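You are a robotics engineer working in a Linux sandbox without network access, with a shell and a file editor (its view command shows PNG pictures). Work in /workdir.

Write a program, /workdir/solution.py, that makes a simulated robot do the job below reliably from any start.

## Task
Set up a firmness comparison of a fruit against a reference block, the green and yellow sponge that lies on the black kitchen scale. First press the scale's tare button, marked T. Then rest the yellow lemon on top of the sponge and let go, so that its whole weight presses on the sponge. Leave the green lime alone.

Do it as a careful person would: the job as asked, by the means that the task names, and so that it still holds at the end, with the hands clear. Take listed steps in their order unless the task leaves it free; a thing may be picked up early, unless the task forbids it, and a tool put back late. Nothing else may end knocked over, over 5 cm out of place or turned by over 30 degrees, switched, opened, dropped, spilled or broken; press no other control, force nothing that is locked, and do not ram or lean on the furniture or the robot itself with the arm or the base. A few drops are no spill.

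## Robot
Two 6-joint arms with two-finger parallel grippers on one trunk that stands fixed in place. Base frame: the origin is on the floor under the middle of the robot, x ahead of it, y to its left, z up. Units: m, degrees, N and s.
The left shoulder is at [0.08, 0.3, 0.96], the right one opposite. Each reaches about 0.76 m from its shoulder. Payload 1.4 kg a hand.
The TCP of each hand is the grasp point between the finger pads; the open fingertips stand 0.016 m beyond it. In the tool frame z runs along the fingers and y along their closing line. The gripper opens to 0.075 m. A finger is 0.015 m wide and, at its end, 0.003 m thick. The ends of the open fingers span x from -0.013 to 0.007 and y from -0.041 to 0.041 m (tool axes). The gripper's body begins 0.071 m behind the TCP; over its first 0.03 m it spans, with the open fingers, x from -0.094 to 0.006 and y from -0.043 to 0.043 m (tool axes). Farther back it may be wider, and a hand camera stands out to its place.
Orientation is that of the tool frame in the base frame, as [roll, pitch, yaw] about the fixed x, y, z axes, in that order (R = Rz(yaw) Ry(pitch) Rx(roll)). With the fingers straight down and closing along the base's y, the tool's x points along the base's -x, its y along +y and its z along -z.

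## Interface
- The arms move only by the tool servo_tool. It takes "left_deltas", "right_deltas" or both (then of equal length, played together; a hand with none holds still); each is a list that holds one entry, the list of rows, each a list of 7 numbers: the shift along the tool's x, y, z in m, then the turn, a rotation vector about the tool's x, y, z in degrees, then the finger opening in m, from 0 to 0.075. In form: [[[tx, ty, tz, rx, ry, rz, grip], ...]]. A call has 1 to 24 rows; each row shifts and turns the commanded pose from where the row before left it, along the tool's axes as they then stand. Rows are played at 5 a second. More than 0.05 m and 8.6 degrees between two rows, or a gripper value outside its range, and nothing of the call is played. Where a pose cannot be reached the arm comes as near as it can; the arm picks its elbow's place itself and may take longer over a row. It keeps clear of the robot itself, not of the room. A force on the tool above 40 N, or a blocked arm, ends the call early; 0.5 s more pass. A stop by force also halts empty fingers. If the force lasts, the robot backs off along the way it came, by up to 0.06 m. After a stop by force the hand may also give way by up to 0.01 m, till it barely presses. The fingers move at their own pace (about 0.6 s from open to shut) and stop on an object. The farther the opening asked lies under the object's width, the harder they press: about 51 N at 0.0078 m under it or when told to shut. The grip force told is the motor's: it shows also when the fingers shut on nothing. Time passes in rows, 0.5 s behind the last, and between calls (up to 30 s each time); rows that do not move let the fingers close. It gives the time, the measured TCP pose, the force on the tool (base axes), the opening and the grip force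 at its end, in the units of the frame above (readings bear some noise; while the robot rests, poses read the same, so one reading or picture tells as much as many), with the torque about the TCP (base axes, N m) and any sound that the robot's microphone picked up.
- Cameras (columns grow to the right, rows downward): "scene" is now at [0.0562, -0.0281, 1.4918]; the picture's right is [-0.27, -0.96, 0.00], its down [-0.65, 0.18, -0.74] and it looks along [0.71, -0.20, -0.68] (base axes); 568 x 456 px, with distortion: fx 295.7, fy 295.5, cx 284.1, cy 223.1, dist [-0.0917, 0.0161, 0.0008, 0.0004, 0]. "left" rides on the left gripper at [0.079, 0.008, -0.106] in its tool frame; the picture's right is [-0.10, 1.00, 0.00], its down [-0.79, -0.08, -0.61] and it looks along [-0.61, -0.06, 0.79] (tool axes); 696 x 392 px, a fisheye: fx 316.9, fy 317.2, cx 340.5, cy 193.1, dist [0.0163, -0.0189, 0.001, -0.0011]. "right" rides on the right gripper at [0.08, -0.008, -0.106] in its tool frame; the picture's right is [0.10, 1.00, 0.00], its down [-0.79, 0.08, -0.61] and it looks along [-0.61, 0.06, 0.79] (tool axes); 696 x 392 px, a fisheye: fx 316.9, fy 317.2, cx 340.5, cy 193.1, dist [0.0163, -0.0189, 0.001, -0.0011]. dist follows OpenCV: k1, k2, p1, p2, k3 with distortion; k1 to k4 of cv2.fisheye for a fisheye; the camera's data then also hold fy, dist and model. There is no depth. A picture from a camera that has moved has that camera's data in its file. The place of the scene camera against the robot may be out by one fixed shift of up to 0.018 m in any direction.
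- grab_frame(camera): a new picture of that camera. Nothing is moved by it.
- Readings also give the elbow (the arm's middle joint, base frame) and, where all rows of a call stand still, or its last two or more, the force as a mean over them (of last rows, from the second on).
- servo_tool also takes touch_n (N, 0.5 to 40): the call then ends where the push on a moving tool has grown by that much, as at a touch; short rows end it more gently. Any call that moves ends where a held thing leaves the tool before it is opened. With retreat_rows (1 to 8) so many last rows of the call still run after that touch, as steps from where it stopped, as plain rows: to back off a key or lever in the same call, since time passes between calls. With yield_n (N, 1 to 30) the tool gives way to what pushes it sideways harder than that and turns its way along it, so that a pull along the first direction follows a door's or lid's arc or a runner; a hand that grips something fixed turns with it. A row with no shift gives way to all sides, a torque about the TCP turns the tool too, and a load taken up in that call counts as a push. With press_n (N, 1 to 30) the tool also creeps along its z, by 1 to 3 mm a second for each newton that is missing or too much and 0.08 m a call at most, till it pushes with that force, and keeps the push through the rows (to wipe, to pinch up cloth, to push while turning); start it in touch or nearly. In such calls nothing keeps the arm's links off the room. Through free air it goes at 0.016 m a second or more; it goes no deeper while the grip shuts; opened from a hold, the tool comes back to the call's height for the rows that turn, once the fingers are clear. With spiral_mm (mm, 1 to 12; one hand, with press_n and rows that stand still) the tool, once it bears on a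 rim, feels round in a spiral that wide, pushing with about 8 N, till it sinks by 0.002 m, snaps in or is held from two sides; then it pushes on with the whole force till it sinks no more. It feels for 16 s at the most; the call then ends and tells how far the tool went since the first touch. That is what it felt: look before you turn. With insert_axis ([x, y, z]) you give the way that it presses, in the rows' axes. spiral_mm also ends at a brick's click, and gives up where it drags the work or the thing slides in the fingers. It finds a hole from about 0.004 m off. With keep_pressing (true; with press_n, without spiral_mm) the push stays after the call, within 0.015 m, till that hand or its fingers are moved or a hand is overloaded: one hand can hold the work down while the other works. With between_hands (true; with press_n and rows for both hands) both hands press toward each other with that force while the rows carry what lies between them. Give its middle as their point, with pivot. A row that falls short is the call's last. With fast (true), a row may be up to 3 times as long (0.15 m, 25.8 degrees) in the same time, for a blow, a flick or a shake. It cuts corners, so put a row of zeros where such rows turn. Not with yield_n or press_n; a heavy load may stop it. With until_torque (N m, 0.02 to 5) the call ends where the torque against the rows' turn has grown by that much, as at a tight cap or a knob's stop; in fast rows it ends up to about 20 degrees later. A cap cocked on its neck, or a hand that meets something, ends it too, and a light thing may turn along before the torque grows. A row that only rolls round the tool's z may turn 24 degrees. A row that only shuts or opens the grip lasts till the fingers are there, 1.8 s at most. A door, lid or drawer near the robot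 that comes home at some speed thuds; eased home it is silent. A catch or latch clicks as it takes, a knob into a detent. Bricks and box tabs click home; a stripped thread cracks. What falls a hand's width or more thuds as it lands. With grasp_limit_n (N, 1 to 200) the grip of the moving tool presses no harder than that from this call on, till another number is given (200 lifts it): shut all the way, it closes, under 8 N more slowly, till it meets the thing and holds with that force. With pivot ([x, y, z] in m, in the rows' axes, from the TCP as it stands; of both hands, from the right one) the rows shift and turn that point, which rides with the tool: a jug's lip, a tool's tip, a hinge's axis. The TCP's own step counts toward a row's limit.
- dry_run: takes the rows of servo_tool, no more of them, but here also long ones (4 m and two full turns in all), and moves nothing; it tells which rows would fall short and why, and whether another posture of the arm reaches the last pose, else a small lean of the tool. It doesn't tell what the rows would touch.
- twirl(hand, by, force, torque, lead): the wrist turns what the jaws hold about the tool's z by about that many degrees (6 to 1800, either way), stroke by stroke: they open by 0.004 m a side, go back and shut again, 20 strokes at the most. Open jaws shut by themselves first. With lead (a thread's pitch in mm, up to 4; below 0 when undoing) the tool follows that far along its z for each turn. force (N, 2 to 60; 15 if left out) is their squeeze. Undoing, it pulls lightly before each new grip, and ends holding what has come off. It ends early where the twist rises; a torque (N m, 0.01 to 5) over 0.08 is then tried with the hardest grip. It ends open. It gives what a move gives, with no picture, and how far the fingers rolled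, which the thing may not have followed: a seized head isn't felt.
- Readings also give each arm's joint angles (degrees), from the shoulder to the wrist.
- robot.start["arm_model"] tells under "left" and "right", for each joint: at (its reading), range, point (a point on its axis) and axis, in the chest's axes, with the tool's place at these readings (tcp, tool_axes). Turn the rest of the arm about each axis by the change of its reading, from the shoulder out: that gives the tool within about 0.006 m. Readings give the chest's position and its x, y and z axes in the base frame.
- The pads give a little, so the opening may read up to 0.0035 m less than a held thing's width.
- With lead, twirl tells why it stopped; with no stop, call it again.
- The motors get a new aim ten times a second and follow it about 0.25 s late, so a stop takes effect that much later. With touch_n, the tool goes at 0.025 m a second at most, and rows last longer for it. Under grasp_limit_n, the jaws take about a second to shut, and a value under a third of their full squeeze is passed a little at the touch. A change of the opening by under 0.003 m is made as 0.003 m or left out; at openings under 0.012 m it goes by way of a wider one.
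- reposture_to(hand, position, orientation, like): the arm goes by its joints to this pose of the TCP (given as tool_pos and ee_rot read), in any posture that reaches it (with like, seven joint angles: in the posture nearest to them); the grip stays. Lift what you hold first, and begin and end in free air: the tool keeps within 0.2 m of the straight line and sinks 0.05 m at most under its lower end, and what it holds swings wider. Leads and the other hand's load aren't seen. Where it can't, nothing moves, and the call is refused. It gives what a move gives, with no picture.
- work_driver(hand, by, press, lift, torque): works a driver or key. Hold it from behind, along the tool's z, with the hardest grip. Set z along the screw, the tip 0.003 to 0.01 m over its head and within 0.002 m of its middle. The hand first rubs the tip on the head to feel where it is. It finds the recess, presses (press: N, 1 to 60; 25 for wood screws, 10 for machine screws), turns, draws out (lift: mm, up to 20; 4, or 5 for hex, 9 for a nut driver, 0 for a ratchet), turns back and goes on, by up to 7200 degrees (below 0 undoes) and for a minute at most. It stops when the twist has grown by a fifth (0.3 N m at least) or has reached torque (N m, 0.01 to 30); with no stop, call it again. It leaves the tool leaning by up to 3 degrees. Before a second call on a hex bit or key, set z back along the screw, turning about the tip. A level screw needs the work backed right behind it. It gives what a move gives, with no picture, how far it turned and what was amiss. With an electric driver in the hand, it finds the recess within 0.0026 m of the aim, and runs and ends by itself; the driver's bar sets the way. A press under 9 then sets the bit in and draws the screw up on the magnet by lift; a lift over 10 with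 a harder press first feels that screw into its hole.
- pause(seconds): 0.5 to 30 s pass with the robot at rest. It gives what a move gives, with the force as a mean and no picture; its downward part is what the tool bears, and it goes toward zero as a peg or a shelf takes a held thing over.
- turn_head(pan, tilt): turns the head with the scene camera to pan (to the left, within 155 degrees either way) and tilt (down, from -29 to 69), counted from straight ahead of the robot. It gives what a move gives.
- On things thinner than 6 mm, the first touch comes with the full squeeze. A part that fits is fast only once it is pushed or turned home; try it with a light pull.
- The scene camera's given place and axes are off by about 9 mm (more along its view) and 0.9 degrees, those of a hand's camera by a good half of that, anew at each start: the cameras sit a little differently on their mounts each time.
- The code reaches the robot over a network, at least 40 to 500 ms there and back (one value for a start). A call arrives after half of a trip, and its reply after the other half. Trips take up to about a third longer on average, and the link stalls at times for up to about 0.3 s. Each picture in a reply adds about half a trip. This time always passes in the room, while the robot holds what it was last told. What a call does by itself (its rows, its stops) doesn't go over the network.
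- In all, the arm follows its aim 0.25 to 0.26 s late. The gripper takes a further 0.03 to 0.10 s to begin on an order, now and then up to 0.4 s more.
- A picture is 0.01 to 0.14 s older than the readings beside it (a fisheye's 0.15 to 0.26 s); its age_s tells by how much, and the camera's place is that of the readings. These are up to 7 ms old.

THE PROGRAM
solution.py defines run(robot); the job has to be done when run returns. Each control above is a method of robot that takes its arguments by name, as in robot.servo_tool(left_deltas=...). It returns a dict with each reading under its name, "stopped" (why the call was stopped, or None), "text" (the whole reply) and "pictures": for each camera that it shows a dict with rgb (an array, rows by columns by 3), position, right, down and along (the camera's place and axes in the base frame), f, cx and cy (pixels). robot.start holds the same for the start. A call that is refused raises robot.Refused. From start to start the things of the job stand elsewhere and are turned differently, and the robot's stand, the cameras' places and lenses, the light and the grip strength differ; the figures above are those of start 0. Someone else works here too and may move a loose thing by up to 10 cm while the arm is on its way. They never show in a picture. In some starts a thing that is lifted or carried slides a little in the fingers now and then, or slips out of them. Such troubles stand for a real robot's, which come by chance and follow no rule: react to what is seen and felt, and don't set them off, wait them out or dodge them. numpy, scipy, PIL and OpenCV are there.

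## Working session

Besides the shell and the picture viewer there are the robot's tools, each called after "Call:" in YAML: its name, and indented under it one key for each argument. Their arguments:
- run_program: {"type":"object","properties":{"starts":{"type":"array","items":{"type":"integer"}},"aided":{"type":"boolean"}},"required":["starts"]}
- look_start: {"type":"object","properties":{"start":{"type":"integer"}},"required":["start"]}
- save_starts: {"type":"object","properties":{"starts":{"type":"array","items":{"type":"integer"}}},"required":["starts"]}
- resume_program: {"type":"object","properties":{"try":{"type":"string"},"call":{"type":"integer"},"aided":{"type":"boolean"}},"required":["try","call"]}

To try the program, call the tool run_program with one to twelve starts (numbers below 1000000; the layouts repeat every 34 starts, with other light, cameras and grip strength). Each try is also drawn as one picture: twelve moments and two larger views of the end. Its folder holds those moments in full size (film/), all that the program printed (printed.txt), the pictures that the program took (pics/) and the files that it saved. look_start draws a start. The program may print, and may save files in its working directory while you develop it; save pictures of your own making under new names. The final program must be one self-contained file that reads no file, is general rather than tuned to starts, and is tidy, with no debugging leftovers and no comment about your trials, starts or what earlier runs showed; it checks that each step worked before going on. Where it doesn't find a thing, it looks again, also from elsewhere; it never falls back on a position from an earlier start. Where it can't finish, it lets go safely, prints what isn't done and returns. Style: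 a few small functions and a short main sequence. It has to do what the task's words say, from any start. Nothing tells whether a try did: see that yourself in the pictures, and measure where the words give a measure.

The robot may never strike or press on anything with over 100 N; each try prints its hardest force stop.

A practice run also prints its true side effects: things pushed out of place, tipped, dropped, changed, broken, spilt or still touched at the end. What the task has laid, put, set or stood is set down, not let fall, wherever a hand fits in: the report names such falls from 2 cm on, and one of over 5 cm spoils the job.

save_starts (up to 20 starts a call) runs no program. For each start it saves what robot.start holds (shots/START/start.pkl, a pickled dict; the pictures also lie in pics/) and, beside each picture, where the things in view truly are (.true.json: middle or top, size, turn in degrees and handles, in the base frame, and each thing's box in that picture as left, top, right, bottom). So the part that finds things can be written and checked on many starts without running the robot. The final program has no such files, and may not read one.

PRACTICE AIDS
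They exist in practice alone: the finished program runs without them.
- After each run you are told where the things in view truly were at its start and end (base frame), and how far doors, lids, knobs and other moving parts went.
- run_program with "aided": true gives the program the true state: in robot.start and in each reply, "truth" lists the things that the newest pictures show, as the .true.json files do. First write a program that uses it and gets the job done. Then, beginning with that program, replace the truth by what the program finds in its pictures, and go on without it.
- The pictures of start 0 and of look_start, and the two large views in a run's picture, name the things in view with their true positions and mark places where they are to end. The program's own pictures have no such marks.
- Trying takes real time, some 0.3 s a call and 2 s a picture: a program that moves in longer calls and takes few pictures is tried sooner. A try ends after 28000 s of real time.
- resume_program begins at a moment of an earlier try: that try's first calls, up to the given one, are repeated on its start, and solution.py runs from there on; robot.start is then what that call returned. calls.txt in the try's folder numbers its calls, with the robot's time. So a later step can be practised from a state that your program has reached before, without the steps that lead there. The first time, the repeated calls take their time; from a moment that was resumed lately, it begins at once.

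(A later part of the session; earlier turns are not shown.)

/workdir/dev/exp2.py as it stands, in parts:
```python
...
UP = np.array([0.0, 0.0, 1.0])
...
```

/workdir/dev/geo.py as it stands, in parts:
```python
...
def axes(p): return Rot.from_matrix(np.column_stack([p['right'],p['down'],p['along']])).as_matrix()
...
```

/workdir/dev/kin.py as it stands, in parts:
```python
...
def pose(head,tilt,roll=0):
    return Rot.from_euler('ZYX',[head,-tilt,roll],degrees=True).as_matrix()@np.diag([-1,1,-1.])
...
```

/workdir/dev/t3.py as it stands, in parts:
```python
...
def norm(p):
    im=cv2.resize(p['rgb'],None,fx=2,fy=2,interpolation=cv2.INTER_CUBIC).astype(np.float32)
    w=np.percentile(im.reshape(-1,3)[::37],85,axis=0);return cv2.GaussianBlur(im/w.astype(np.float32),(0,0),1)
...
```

View /workdir/dev/z.png

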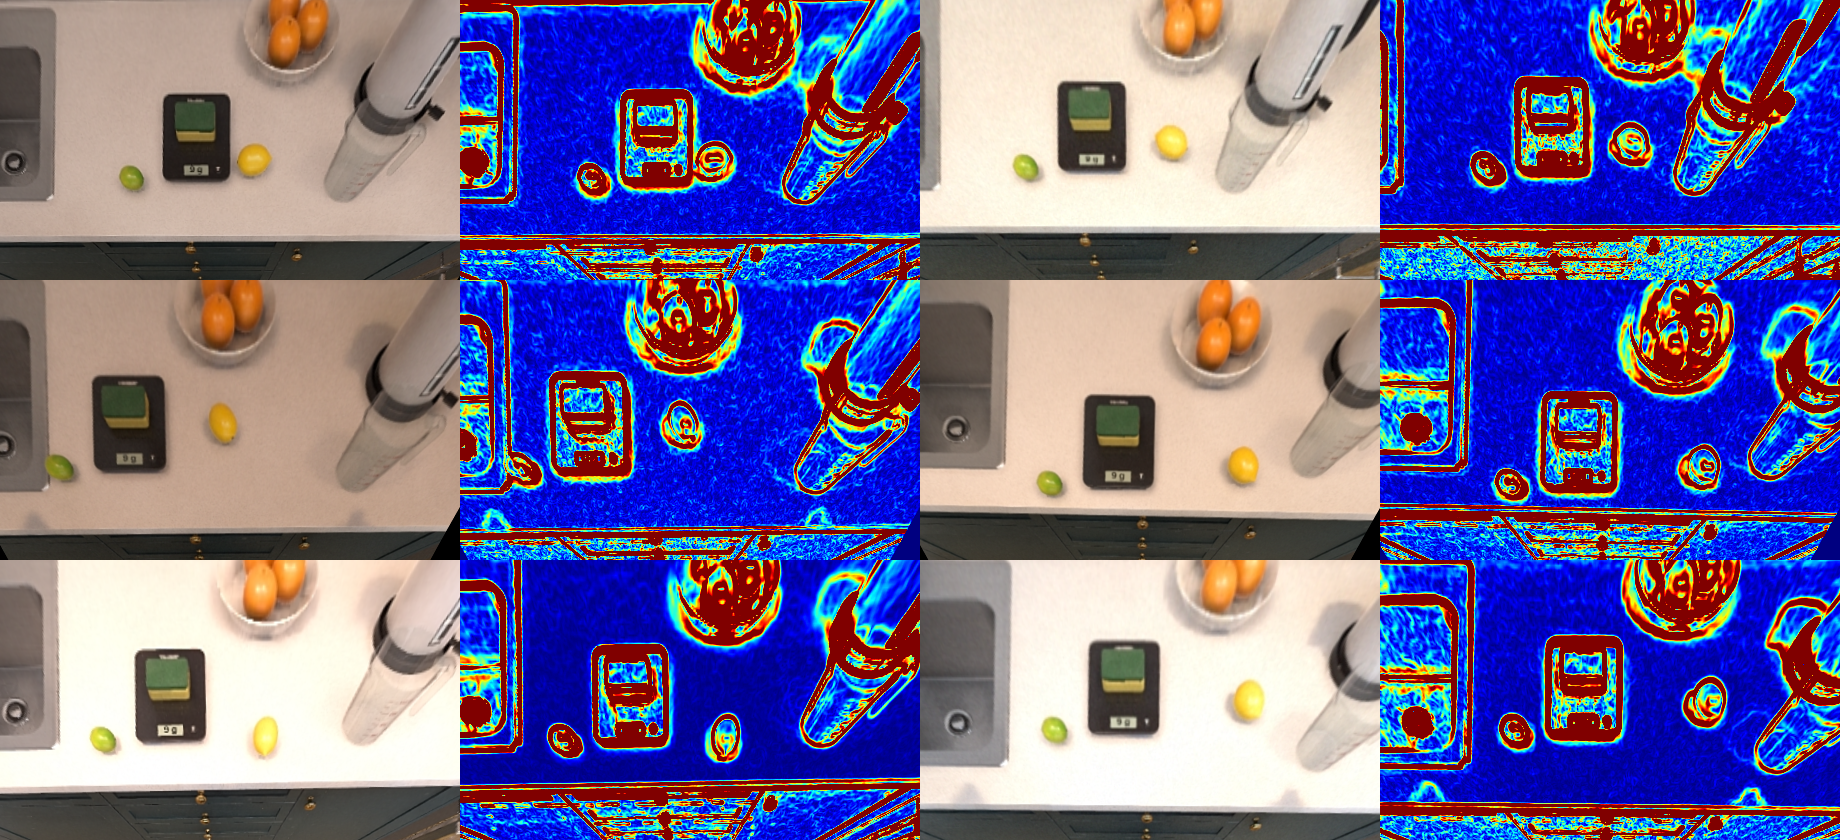

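View /workdir/dev/z2.png

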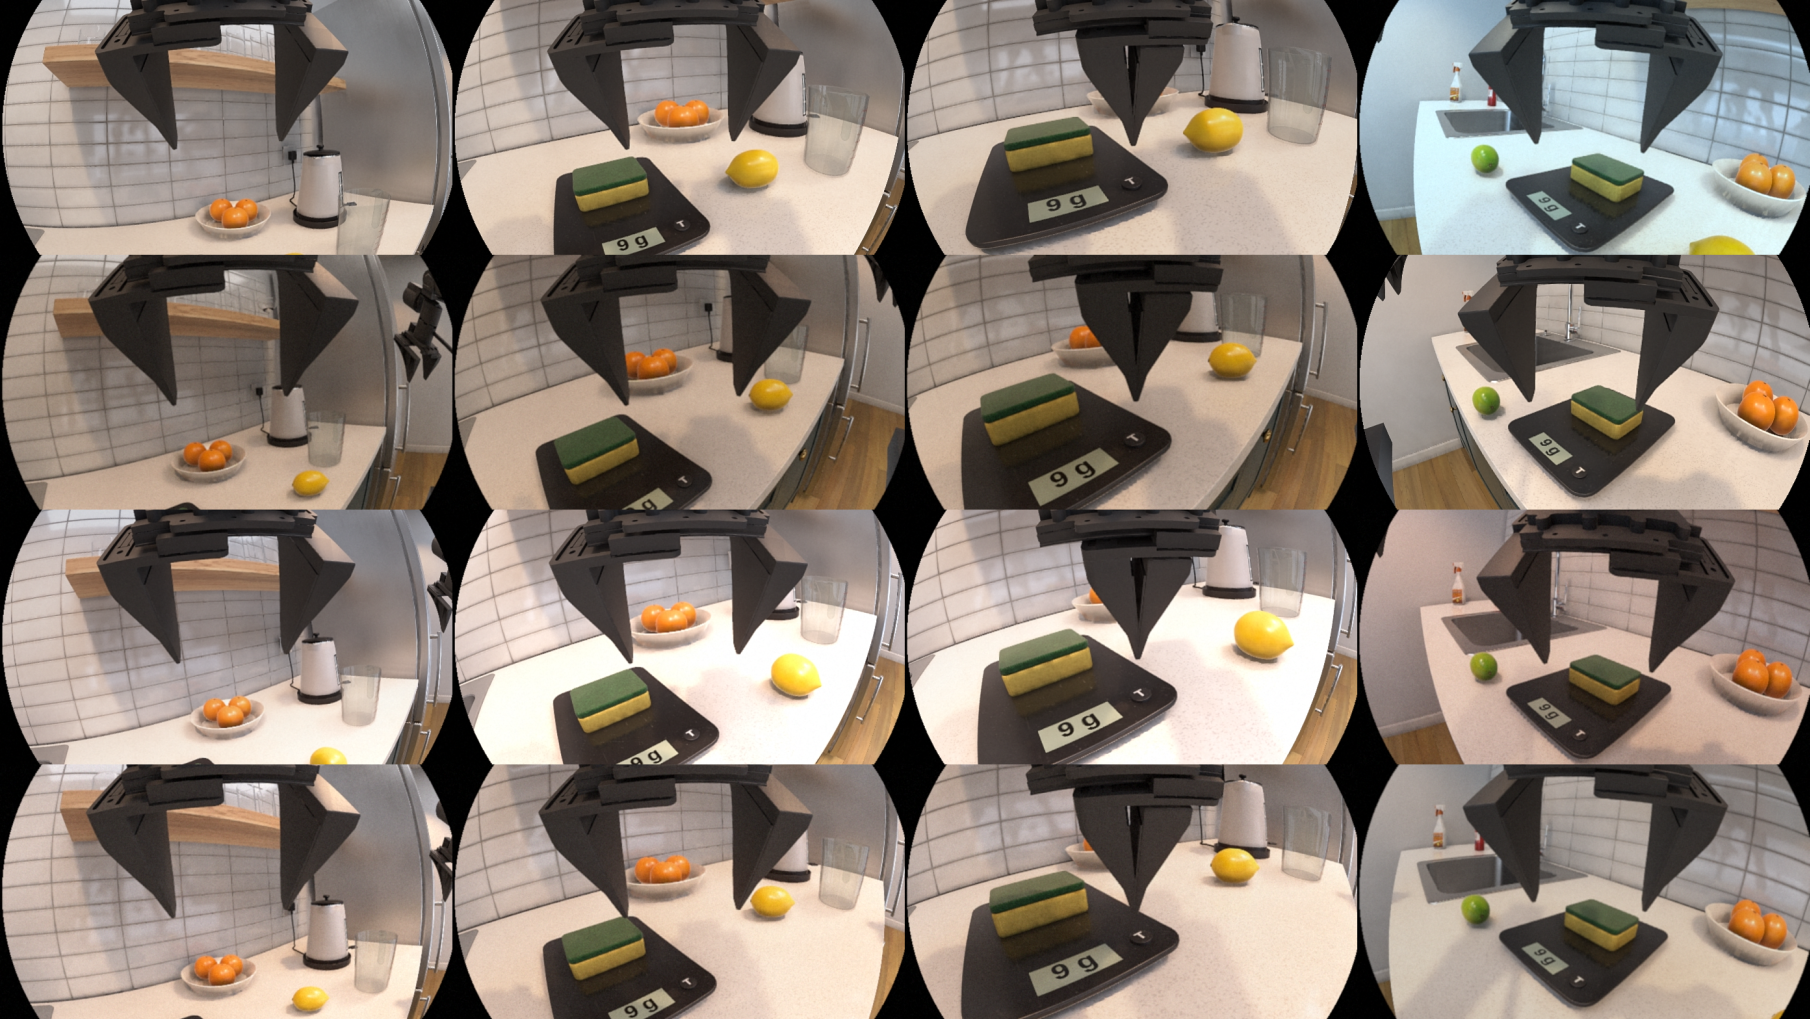

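```bash
cd /workdir; cat > dev/see.py <<'E'
import cv2
import numpy as np
from scipy import ndimage
from scipy.spatial import ConvexHull
from scipy.spatial.transform import Rotation
from exp2 import turn, UP

WORKTOP, SCALE_TOP, SPONGE_TOP = 0.910, 0.928, 0.959
RADIUS = 0.0288
ZOOM = 2

def slab(half_x, half_y, corner, heights, centre_x=0.0):
    arc = np.linspace(0, np.pi / 2, 5)
    return np.array([[centre_x + sx * (half_x - corner + corner * np.cos(a)), sy * (half_y - corner + corner * np.sin(a)), z]
                     for sx in (-1, 1) for sy in (-1, 1) for a in arc for z in heights])

def lemon_shape():
    along, around = (a.ravel() for a in np.meshgrid(np.linspace(0, np.pi, 17), np.linspace(0, 2 * np.pi, 28, endpoint=False)))
    ring = RADIUS * np.sin(along)
    return np.vstack([np.c_[0.0386 * np.cos(along), ring * np.cos(around), ring * np.sin(around)], [0.046, 0, 0]])

LEMON = lemon_shape()
PLATE = slab(0.110, 0.085, 0.02, [-0.009, 0])
DISPLAY = slab(0.0116, 0.030, 0.0, [0.0005], -0.086)
BUTTON = np.array([-0.086, -0.055, 0.003])
T_MARK = BUTTON + [0.001, 0, 0]
SCOURER = slab(0.030, 0.045, 0.004, [-0.007, -0.001])
SPONGE = slab(0.030, 0.045, 0.004, [-0.030, -0.001])


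class View:
    def __init__(self, picture, offset=np.zeros(3)):
        self.eye = picture["position"] + offset
        self.axes = Rotation.from_matrix(np.c_[picture["right"], picture["down"], picture["along"]]).as_matrix()
        self.lens = cv2.fisheye if picture["model"] == "fisheye" else cv2
        self.focal = picture["f"]
        self.matrix = np.array([[ZOOM * picture["f"], 0, ZOOM * (picture["cx"] + 0.5) - 0.5],
                                [0, ZOOM * picture["fy"], ZOOM * (picture["cy"] + 0.5) - 0.5], [0, 0, 1]])
        self.dist = np.array(picture["dist"], float)
        rgb = cv2.resize(picture["rgb"].astype(np.float32), None, fx=ZOOM, fy=ZOOM, interpolation=cv2.INTER_CUBIC)
        rgb = cv2.GaussianBlur(rgb, (0, 0), 1.0)
        sample = rgb[::7, ::7].reshape(-1, 3)
        level = sample.min(axis=1)
        white = np.median(sample[level >= np.percentile(level, 80)], axis=0)
        self.red, self.green, self.blue = cv2.split(rgb / white)
        self.grey = (self.red + self.green + self.blue) / 3

    def rays(self, pixels):
        flat = self.lens.undistortPoints(np.array(pixels, float).reshape(-1, 1, 2).copy(), self.matrix, self.dist)[:, 0]
        rays = np.c_[flat, np.ones(len(flat))] @ self.axes.T
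        return rays / np.linalg.norm(rays, axis=1, keepdims=True)

    def pixels(self, points):
        local = ((points - self.eye) @ self.axes).reshape(-1, 1, 3).copy()
        return self.lens.projectPoints(local, np.zeros(3), np.zeros(3), self.matrix, self.dist)[0].reshape(points.shape[:-1] + (2,))

    def on_level(self, rays, z):
        return self.eye + rays * (z - self.eye[2]) / rays[..., 2:]
E
cat > dev/t5.py <<'E'
import sys;sys.path.insert(0,'dev')
from see import *
import pickle,glob
from scipy.optimize import least_squares
np.set_printoptions(precision=4,suppress=True,linewidth=200)
def hand_views(f):
    L=pickle.load(open(f,'rb'));last=L[0][2];out=[]
    for n,k,r in L:
        if 'left_tool_pos' in r: last=r
        for c,p in r['pictures'].items():
            if c!='scene': out.append((c,p,np.array(last[c+'_tool_pos']),Rotation.from_euler('xyz',last[c+'_ee_rot'],degrees=True).as_matrix(),last[c+'_width']))
    return out
TIPS=np.array([[-.003,.039,.016],[-.003,-.039,.016]])
if __name__=='__main__':
  res=[];crops=[]
  for f in sorted(glob.glob('runs/004*/log.pkl')):
    H=hand_views(f)
    for c in('left','right'):
        Vs=[(View(p),pos,R) for cc,p,pos,R,w in H if cc==c and w>.07][1:]
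        comp=np.max([v.grey for v,_,_ in Vs],0)
        v,pos,R=Vs[-1];obs=[]
        for u in v.pixels(pos+TIPS@R.T).round().astype(int):
            win=comp[u[1]-70:u[1]+90,u[0]-80:u[0]+80]
            lo,hi=np.percentile(win[-30:],10),np.median(win[:30])
            lab=ndimage.label(win<(lo+hi)/2)[0];k=np.bincount(lab[-1][lab[-1]>0]).argmax()
            yy,xx=np.nonzero(lab==k);top=yy<=yy.min()+5
            t=np.array([xx[top].mean(),yy.min()]);obs.append(t+u-[80,70])
            im=cv2.cvtColor(np.clip(win*220,0,255).astype(np.uint8),cv2.COLOR_GRAY2BGR);cv2.circle(im,tuple(t.round().astype(int)),2,(0,0,255),-1);crops.append(im)
        rays=v.rays(obs)@R;eye=(v.eye-pos)@R
        s=least_squares(lambda d:np.cross(TIPS-eye-d,rays).ravel(),np.zeros(3))
        res.append(s.x);print(f[9:-8],c,(s.x*1000).round(1),(abs(s.fun).max()*1000).round(1),round(lo,2),round(hi,2),end=' | ')
    print()
  print(np.mean(res,0),np.std(res,0))
  cv2.imwrite('dev/z.png',np.vstack([np.hstack(crops[i:i+12]) for i in range(0,48,12)])[:, :])
E
python3 dev/t5.py
```

```text
start0 left [-13.6  -2.    0.7] 0.3 0.24 0.99 | start0 right [-7.2  0.6 -4.3] 0.2 0.25 1.0 | 
start17 left [-7.6 -1.2 -5.4] 0.1 0.24 0.86 | start17 right [-15.9   1.9   7.1] 0.6 0.31 0.98 | 
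start22 left [-8.4 -1.6  5.8] 0.2 0.2 0.99 | start22 right [-9.2 -3.  -1.1] 0.1 0.24 0.93 | 
start24 left [-6.9  1.7  0.7] 0.1 0.23 1.01 | start24 right [-10.2   7.7  -6.5] 0.1 0.23 0.9 | 
start26 left [-6.3  2.   0.7] 0.2 0.22 0.98 | start26 right [-7.3  1.3  6. ] 0.2 0.26 0.87 | 
start27 left [-10.3  -1.6   5.5] 0.4 0.23 0.96 | start27 right [-4.8  0.3  5.5] 0.2 0.26 0.85 | 
start3 left [-2.7 -2.1 -0.2] 0.1 0.25 1.0 | start3 right [-4.7  0.8 -2.6] 0.1 0.24 1.0 | 
start31 left [-6.1  6.4  4.6] 0.3 0.22 0.97 | start31 right [-14.8   1.9   2.2] 0.3 0.24 0.97 | 
start33 left [-12.2  -1.6  -2.5] 0.1 0.21 1.0 | start33 right [-11.2   7.2  -2.4] 0.2 0.28 0.98 | 
start5 left [-12.9  -2.6   5.7] 0.0 0.22 0.96 | start5 right [-8.2 -0.3 -3.8] 0.1 0.25 1.0 | 
start7 left [-7.9  0.4 -0.4] 0.7 0.23 1.03 | start7 right [-5.4  3.  -0.3] 0.1 0.25 0.9 | 
start9 left [-5.5 -0.6 -2.4] 0.3 0.24 0.84 | start9 right [-11.8   0.7  -1.1] 0.0 0.25 1.04 | 
[-0.0088  0.0008  0.0005] [0.0034 0.0029 0.0039]
```

View /workdir/dev/z.png

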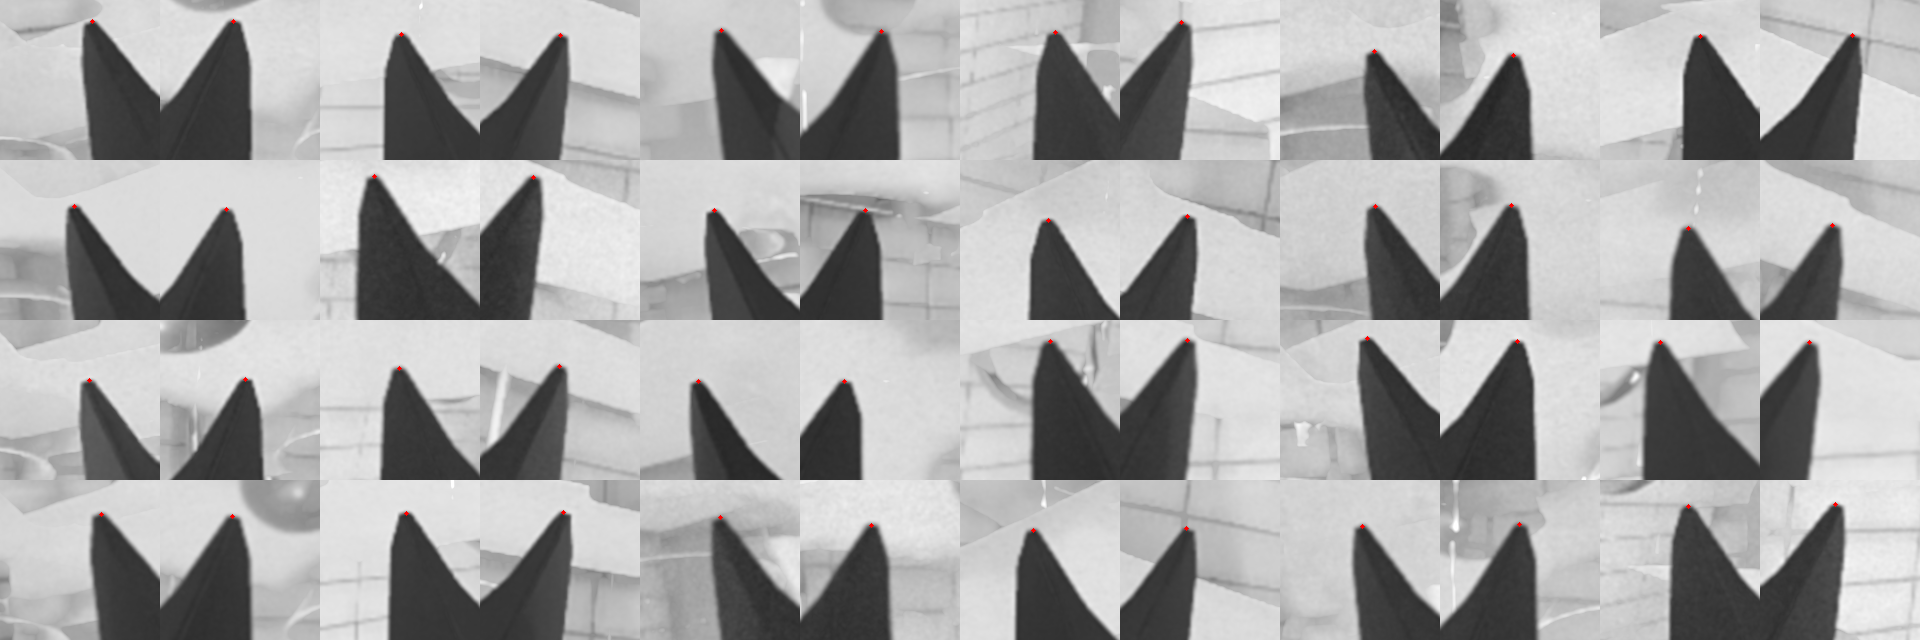

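```bash
cd /workdir; cat >> dev/see.py <<'E'

    def outlines(self, mask, least):
        """The outlines of the mask's patches as rays, largest first, without what the picture's rim cuts off."""
        contours = cv2.findContours(mask.astype(np.uint8), cv2.RETR_EXTERNAL, cv2.CHAIN_APPROX_NONE)[0]
        found = []
        for contour in sorted(contours, key=cv2.contourArea, reverse=True):
            pixels = contour[:, 0]
            pixels = pixels[((pixels > 3) & (pixels < np.array(mask.shape[::-1]) - 4)).all(axis=1)]
            if cv2.contourArea(contour) >= least and len(pixels) > 12:
                found.append(self.rays(pixels[::len(pixels) // 100 + 1]))
        return found


def outside(view, rays, points):
    """How many pixels each ray lies outside the silhouette of a convex body."""
    ahead = rays.mean(axis=0)
    across = np.linalg.svd(ahead[None])[2][1:]
    def flat(v):
        return v @ across.T * np.linalg.norm(ahead) / (v @ ahead)[:, None]
    edges = ConvexHull(flat(points - view.eye), qhull_options="QJ").equations
    return (flat(rays) @ edges[:, :2].T + edges[:, 2]).max(axis=1) * view.focal


def fit(view, parts, pos, rot, spread):
    """Move a thing until its parts' silhouettes match their outlines; returns the matched share and the pose."""
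    def posed(x):
        return pos + x[:3], Rotation.from_rotvec(x[3:]).as_matrix() @ rot
    def misfit(x):
        p, r = posed(x)
        return np.concatenate([outside(view, rays, p + points @ r.T) for points, rays in parts])
    x, prior = np.zeros(6), np.diag(3 / np.array(spread))
    for tolerance in np.geomspace(12, 0.7, 12):
        error = misfit(x)
        slope = np.column_stack([(misfit(x + 1e-4 * step) - error) / 1e-4 for step in np.eye(6)])
        weight = 1 / np.hypot(1, error / tolerance)
        x -= np.linalg.lstsq(np.vstack([slope * weight[:, None], prior]), np.r_[error * weight, prior @ x], rcond=None)[0]
    return (np.abs(misfit(x)) < 1.2).mean(), *posed(x)
E
cat > dev/t6.py <<'E'
import sys;sys.path.insert(0,'dev')
from t5 import *
import time
def masks(v):
    yel=np.minimum(v.red,v.green)-v.blue
    lemon=(yel>.42*v.red)&(yel>.25)&(v.green>.78*v.red)&(v.green<1.1*v.red)
    green=(v.green-np.maximum(v.red,v.blue)>.08*v.green)&(v.green>.14)&(v.green<.7)
    sp=(yel>.3*v.red)&(yel>.12)
    dark=v.grey<.45
    holes=ndimage.binary_fill_holes(dark)&~dark
    return lemon,green,sp,dark,holes
if __name__=='__main__':
  vis=[]
  for s in (3,22,24,27):
    H=hand_views(f'runs/004_start{s}/log.pkl')[2:]
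    L=pickle.load(open(f'runs/004_start{s}/log.pkl','rb'))
    row=[]
    sc=[r['pictures']['scene'] for n,k,r in L[1:] if 'scene' in r['pictures']][0]
    for p in (H[3][1],H[6][1],sc):
        v=View(p);lemon,green,sp,dark,holes=masks(v)
        o=np.zeros(v.grey.shape+(3,),np.uint8);o[dark]=(90,0,0);o[holes]=255;o[sp]=(0,100,200);o[green]=(0,200,0);o[lemon]=(0,255,255)
        row.append(o[::-2,::-2] if p is not sc else o[150:150+392,250:250+696])
    vis.append(np.hstack(row))
  cv2.imwrite('dev/z.png',cv2.resize(np.vstack(vis),None,fx=.8,fy=.8,interpolation=cv2.INTER_AREA))
E
python3 dev/t6.py
```

```text
(no output)
```

View /workdir/dev/z.png

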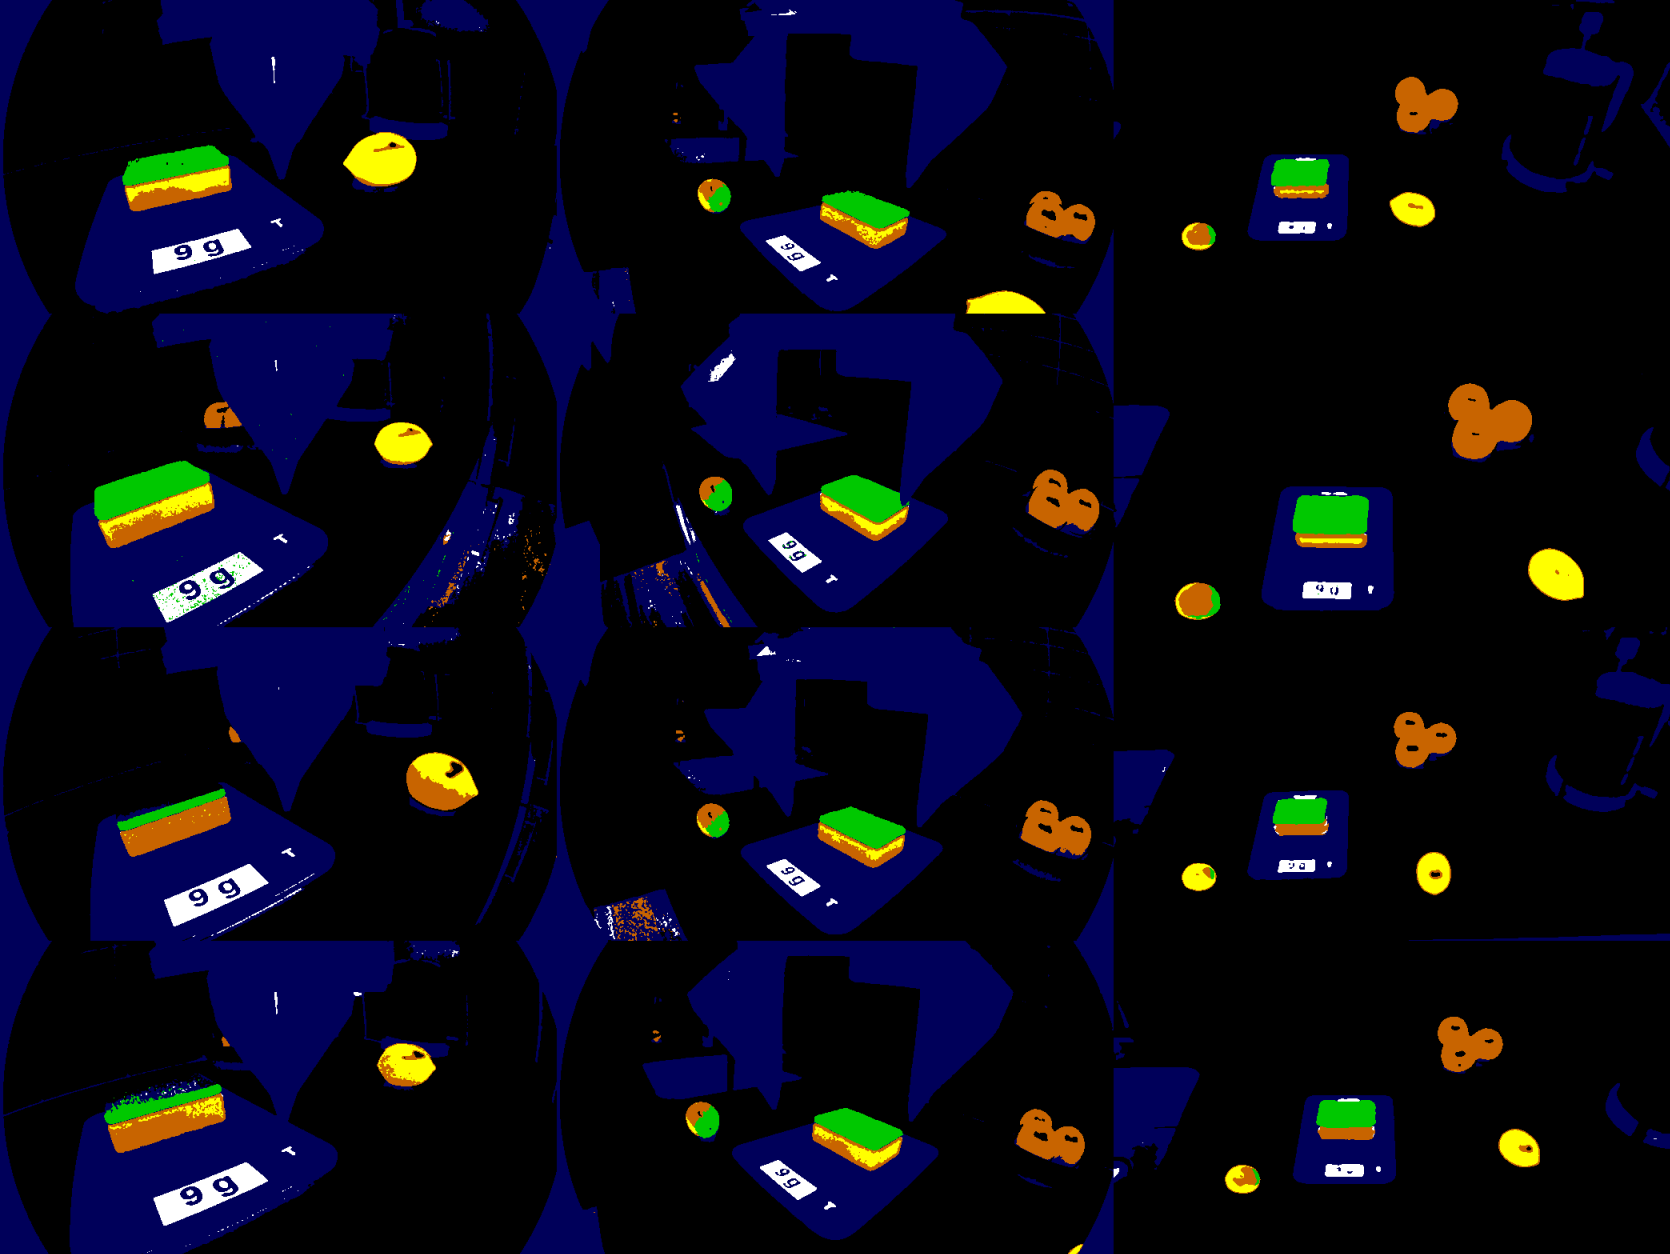

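```bash
cd /workdir; python3 - <<'E'
s=open('dev/see.py').read()
a=s.index("        sample = rgb[::7");b=s.index("        self.grey =")
s=s[:a]+'''        sample = rgb[::7, ::7].reshape(-1, 3)
        level = np.percentile(sample[:, 1], 90)
        plain = sample[(sample.max(axis=1) < 250) & (sample.min(axis=1) > 0.45 * level)]
        self.red, self.green, self.blue = cv2.split(rgb / np.float32(level * np.median(plain / plain[:, 1:2], axis=0)))
        self.red = np.where(rgb[..., 0] > 250, np.maximum(self.red, self.green), self.red)
'''+s[b:]
open('dev/see.py','w').write(s)
E
cat > dev/t7.py <<'E'
import sys;sys.path.insert(0,'dev')
from t5 import *
import json,os
from collections import defaultdict
S=defaultdict(list)
def stat(name,v,m):
    if m.sum()<10: return
    R,G,B=v.red[m],v.green[m],v.blue[m]
    S[name].append(np.r_[np.percentile(G/R,[5,50,95]),np.percentile((np.minimum(R,G)-B)/R,[5,50,95]),np.percentile(G,[5,50,95]),np.percentile(G/np.maximum(R,B),[5,50])])
def blobs(v,things,pre):
    yel=np.minimum(v.red,v.green)-v.blue
    lab=ndimage.label(ndimage.binary_fill_holes((yel>.25*v.red)&(yel>.1)))[0]
    for t in things:
        if t['name'] in('lemon','lime','orange','sponge'):
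            l,tp,r,b=[int(max(0,x*2)) for x in t['box']];w=lab[tp:b,l:r]
            if (w>0).sum()<50: continue
            k=np.bincount(w[w>0]).argmax();m=ndimage.binary_erosion(lab==k,iterations=2);stat(pre+t['name'],v,m)
            if t['name']=='sponge':
                yy,xx=np.nonzero(lab==k);x=int(np.median(xx));col=yy[xx==x]
                if len(col)==0: continue
                m=np.zeros_like(m)
                if pre=='h ': y=col.max()+int(len(col)*.3+12);m[y-3:y+3,x-10:x+10]=1
                else: y=col.min()-14;m[y-3:y+3,x-8:x+8]=1
                stat(pre+'top',v,m)
for s in range(34):
    if os.path.exists(f'shots/{s}/start.pkl'):
        v=View(pickle.load(open(f'shots/{s}/start.pkl','rb'))['pictures']['scene']);blobs(v,json.load(open(f'shots/{s}/pics/000_scene.true.json'))['things'],'s ')
for f in sorted(glob.glob('runs/004*/log.pkl')):
    L=pickle.load(open(f,'rb'));P=[r for n,k,r in L[1:] if r['pictures']]
    for i in(0,3,4,7):
        c,p=list(P[i]['pictures'].items())[0];blobs(View(p),P[i]['truth'],'s ' if c=='scene' else 'h ')
np.set_printoptions(precision=2)
print('G/R 5,50,95 | yel/R | G | G/max(R,B)')
for k in sorted(S):
    a=np.array(S[k]);print(k,len(a));print('   min',a.min(0));print('   med',np.median(a,0));print('   max',a.max(0))
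E
python3 dev/t7.py
```

```text
Traceback (most recent call last):
  File "/workdir/dev/t7.py", line 27, in <module>
    v=View(pickle.load(open(f'shots/{s}/start.pkl','rb'))['pictures']['scene']);blobs(v,json.load(open(f'shots/{s}/pics/000_scene.true.json'))['things'],'s ')
                                                                                ~~~~~^^^^^^^^^^^^^^^^^^^^^^^^^^^^^^^^^^^^^^^^^^^^^^^^^^^^^^^^^^^^^^^^^^^^^^^^^
  File "/workdir/dev/t7.py", line 15, in blobs
    l,tp,r,b=[int(max(0,x*2)) for x in t['box']];w=lab[tp:b,l:r]
                                       ~^^^^^^^
KeyError: 'box'
```

```bash
cd /workdir && ls -la . dev runs | head -100 && cat dev/exp2.py dev/log_wrap.py
```

```text
.:
total 36
drwxr-xr-x  7 agent agent 4096 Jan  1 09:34 .
drwxr-xr-x 22 root  root  4096 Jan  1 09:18 ..
drwxr-xr-x  2 agent agent 4096 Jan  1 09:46 dev
drwxr-xr-x  2 agent agent 4096 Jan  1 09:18 pics
drwxr-xr-x 15 agent agent 4096 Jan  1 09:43 runs
drwxr-xr-x 35 agent agent 4096 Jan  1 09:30 shots
-rw-r--r--  1 agent agent 5912 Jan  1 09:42 solution.py
drwxr-xr-x  3 agent agent 4096 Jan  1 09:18 start0

dev:
total 15268
drwxr-xr-x 2 agent agent    4096 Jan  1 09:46 .
drwxr-xr-x 7 agent agent    4096 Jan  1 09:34 ..
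-rw-r--r-- 1 agent agent    5075 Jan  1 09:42 exp2.py
-rw-r--r-- 1 agent agent    1355 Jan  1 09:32 feas.py
-rw-r--r-- 1 agent agent    1069 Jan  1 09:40 geo.py
-rw-r--r-- 1 agent agent    2012 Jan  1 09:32 kin.py
-rw-r--r-- 1 agent agent     837 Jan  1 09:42 log_wrap.py
-rw-r--r-- 1 agent agent 3292729 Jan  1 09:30 m0.png
-rw-r--r-- 1 agent agent 3361487 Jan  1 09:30 m1.png
-rw-r--r-- 1 agent agent 3454779 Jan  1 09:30 m2.png
-rw-r--r-- 1 agent agent 2399724 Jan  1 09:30 m3.png
-rw-r--r-- 1 agent agent     726 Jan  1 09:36 mont.py
-rw-r--r-- 1 agent agent    4923 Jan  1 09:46 see.py
-rw-r--r-- 1 agent agent    1089 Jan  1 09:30 summ.py
-rw-r--r-- 1 agent agent     989 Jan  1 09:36 t1.py
-rw-r--r-- 1 agent agent    1188 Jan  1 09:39 t2.py
-rw-r--r-- 1 agent agent    4519 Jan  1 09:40 t3.py
-rw-r--r-- 1 agent agent    1240 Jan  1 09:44 t4.py
-rw-r--r-- 1 agent agent    1839 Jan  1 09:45 t5.py
-rw-r--r-- 1 agent agent    1113 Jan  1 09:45 t6.py
-rw-r--r-- 1 agent agent    1894 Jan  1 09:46 t7.py
-rw-r--r-- 1 agent agent  200661 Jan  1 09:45 z.png
-rw-r--r-- 1 agent agent 2837113 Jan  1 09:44 z2.png

runs:
total 60
drwxr-xr-x 15 agent agent 4096 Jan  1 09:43 .
drwxr-xr-x  7 agent agent 4096 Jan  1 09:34 ..
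drwxr-xr-x  4 agent agent 4096 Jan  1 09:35 003_start0
drwxr-xr-x  4 agent agent 4096 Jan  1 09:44 004_start0
drwxr-xr-x  4 agent agent 4096 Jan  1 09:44 004_start17
drwxr-xr-x  4 agent agent 4096 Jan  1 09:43 004_start22
drwxr-xr-x  4 agent agent 4096 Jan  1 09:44 004_start24
drwxr-xr-x  4 agent agent 4096 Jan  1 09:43 004_start26
drwxr-xr-x  4 agent agent 4096 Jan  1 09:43 004_start27
drwxr-xr-x  4 agent agent 4096 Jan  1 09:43 004_start3
drwxr-xr-x  4 agent agent 4096 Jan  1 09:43 004_start31
drwxr-xr-x  4 agent agent 4096 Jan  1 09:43 004_start33
drwxr-xr-x  4 agent agent 4096 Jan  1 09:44 004_start5
drwxr-xr-x  4 agent agent 4096 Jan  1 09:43 004_start7
drwxr-xr-x  4 agent agent 4096 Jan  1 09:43 004_start9
import cv2
import numpy as np
from scipy import ndimage
from scipy.spatial import ConvexHull
from scipy.spatial.transform import Rotation

SIDES = {"left": 1, "right": -1}
UP = np.array([0.0, 0.0, 1.0])
OPEN = 0.075
UPPER_ARM, FOREARM, FOREARM_BEND, WRIST_LINK = 0.264, 0.2522, 0.2402, 0.074
WRIST = np.array([-0.044, 0.0, -0.1663])
FORWARD = np.array([[0.0, 0, 1], [0, 1, 0], [-1, 0, 0]])
PARKED = np.radians([-45, -20, 85, 72, 0, 0])

def turn(axes, *angles):
    angles = np.stack(np.broadcast_arrays(*angles), axis=-1)
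    return Rotation.from_euler(axes, angles.reshape(-1, len(axes))).as_matrix().reshape(angles.shape[:-1] + (3, 3))

def hand_rot(heading, lean):
    return turn("ZY", heading, np.pi / 2 - lean) @ FORWARD

def joints_for(side, pos, rot):
    """inward swing, shoulder, elbow, wrist pitch, wrist swing, roll"""
    x, y, z = np.moveaxis(pos + rot @ WRIST - [0.06, 0.3 * side, 0.96], -1, 0)
    swing = np.arctan2(y, x)
    local = turn("Z", -swing) @ rot @ FORWARD.T
    pitch = np.arctan2(-local[..., 2, 0], local[..., 0, 0])
    yaw = np.arcsin(np.clip(local[..., 1, 0], -1, 1))
    roll = np.arctan2(-local[..., 1, 2], local[..., 1, 1])
    out = np.hypot(x, y) - 0.02 - WRIST_LINK * np.cos(pitch)
    up = z + WRIST_LINK * np.sin(pitch)
    span = np.hypot(out, up)
    bend = np.arccos(np.clip((span ** 2 - UPPER_ARM ** 2 - FOREARM ** 2) / (2 * UPPER_ARM * FOREARM), -1, 1))
    shoulder = np.arctan2(out, up) - np.arctan2(FOREARM * np.sin(bend), UPPER_ARM + FOREARM * np.cos(bend))
    elbow = bend + FOREARM_BEND
    return np.stack([-side * swing, shoulder, elbow, pitch - shoulder - elbow + np.pi / 2, yaw, roll], axis=-1), span

def pose_at(side, joints):
    swing, shoulder, elbow, wrist, yaw, roll = joints
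    slopes = np.array([shoulder, shoulder + elbow - FOREARM_BEND, shoulder + elbow + wrist])
    links = np.array([UPPER_ARM, FOREARM, WRIST_LINK])
    centre = turn("Z", -side * swing) @ [0.02 + links @ np.sin(slopes), 0, links @ np.cos(slopes)]
    rot = turn("Z", -side * swing) @ turn("YZX", slopes[2] - np.pi / 2, yaw, roll) @ FORWARD
    return centre + [0.06, 0.3 * side, 0.96] - rot @ WRIST, rot

class Arm:
    def __init__(self, robot, name):
        self.robot, self.name, self.side = robot, name, SIDES[name]
        self.grip = OPEN
        self.note(robot.start)
        self.aim = self.pose
    def note(self, reply):
        self.reply = reply
        self.pose = (np.array(reply[self.name + "_tool_pos"]),
                     Rotation.from_euler("xyz", reply[self.name + "_ee_rot"], degrees=True).as_matrix())
        self.width = reply[self.name + "_width"]
    def follow(self, poses, step=0.03, **options):
        rows = []
        for pos, rot in poses:
            shift, spin = pos - self.aim[0], Rotation.from_matrix(self.aim[1].T @ rot).as_rotvec()
            count = int(max(np.linalg.norm(shift) / step, np.linalg.norm(spin) / (4 * step))) + 1
            for i in range(count):
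                axes = self.aim[1] @ Rotation.from_rotvec(spin * i / count).as_matrix()
                rows.append(np.r_[shift @ axes / count, np.degrees(spin) / count, self.grip].tolist())
            self.aim = pos, rot
        for first in range(0, len(rows), 24):
            self.note(self.robot.servo_tool(**{self.name + "_deltas": [rows[first:first + 24]]}, **options))
        print(self.name, 'aim', self.aim[0], 'lag', (self.pose[0] - self.aim[0]) * 1000, Rotation.from_matrix(self.pose[1] @ self.aim[1].T).as_rotvec(degrees=True).round(1), self.reply[self.name + '_contact_force'], self.reply['t'])
    def swing(self, *goals):
        poses, joints = [], joints_for(self.side, *self.aim)[0]
        for goal in goals:
            count = int(np.abs(goal - joints).max() / 0.07) + 2
            poses += [pose_at(self.side, q) for q in np.linspace(joints, goal, count)[1:]]
            joints = goal
        self.follow(poses, 0.045)

def run(robot):
    T = {t['name']: t for t in robot.start['truth']}
    arms = [Arm(robot, n) for n in SIDES]
    for a in arms:
        p, R = a.aim
        a.follow([(np.array([p[0] - .02, p[1], max(p[2], 1.04)]), R @ turn('Y', np.radians(-10)))])
        a.swing(PARKED)
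    robot.turn_head(pan=0, tilt=50); robot.grab_frame(camera='scene')
    b = np.array(T['kitchen scale tare button']['handles'][0])
    for a in arms:
        robot.grab_frame(camera=a.name)
        hd = np.arctan2(b[1] - .3 * a.side, b[0] - .06)
        for t in range(30, 70, 2):
            R = hand_rot(hd, np.radians(t)); p = b + .07 * UP - .05 * R[:, 2]
            q, span = joints_for(a.side, p, R)
            if span < .5: break
        print('tilt', t, np.degrees(q))
        up = q - [0, .35, 0, 0, 0, 0]; mid = np.r_[q[0], PARKED[1:]]
        a.swing(mid, up); robot.grab_frame(camera=a.name)
        a.swing(q); robot.grab_frame(camera=a.name)
        if a.side > 0:
            a.grip = 0; a.follow([a.aim]); 
            a.follow([(b + .03 * UP - .016 * R[:, 2], R)], .01); robot.grab_frame(camera=a.name)
            a.follow([(p, R)]); a.grip = OPEN
        a.swing(up, mid, PARKED)


# ---- development only ----
_run = run
def run(robot):
    import pickle
    log = [('start', {}, robot.start)]
    class Tap:
        start = robot.start
        Refused = robot.Refused
        def __getattr__(self, name):
            def call(**k):
                r = getattr(robot, name)(**k)
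                log.append((name, k, r))
                if r.get('stopped'): print('   [stopped]', r.get('t'), r['stopped'])
                extra = [l for l in r['text'].split('\n') if not l.startswith(('t:', 'left', 'right', 'chest', 'head', 'taken', 'stopped'))]
                if extra: print('   [text]', r.get('t'), extra)
                return r
            return call
    np.set_printoptions(precision=4, suppress=True, linewidth=200)
    try:
        _run(Tap())
    finally:
        pickle.dump(log, open('log.pkl', 'wb'))
```

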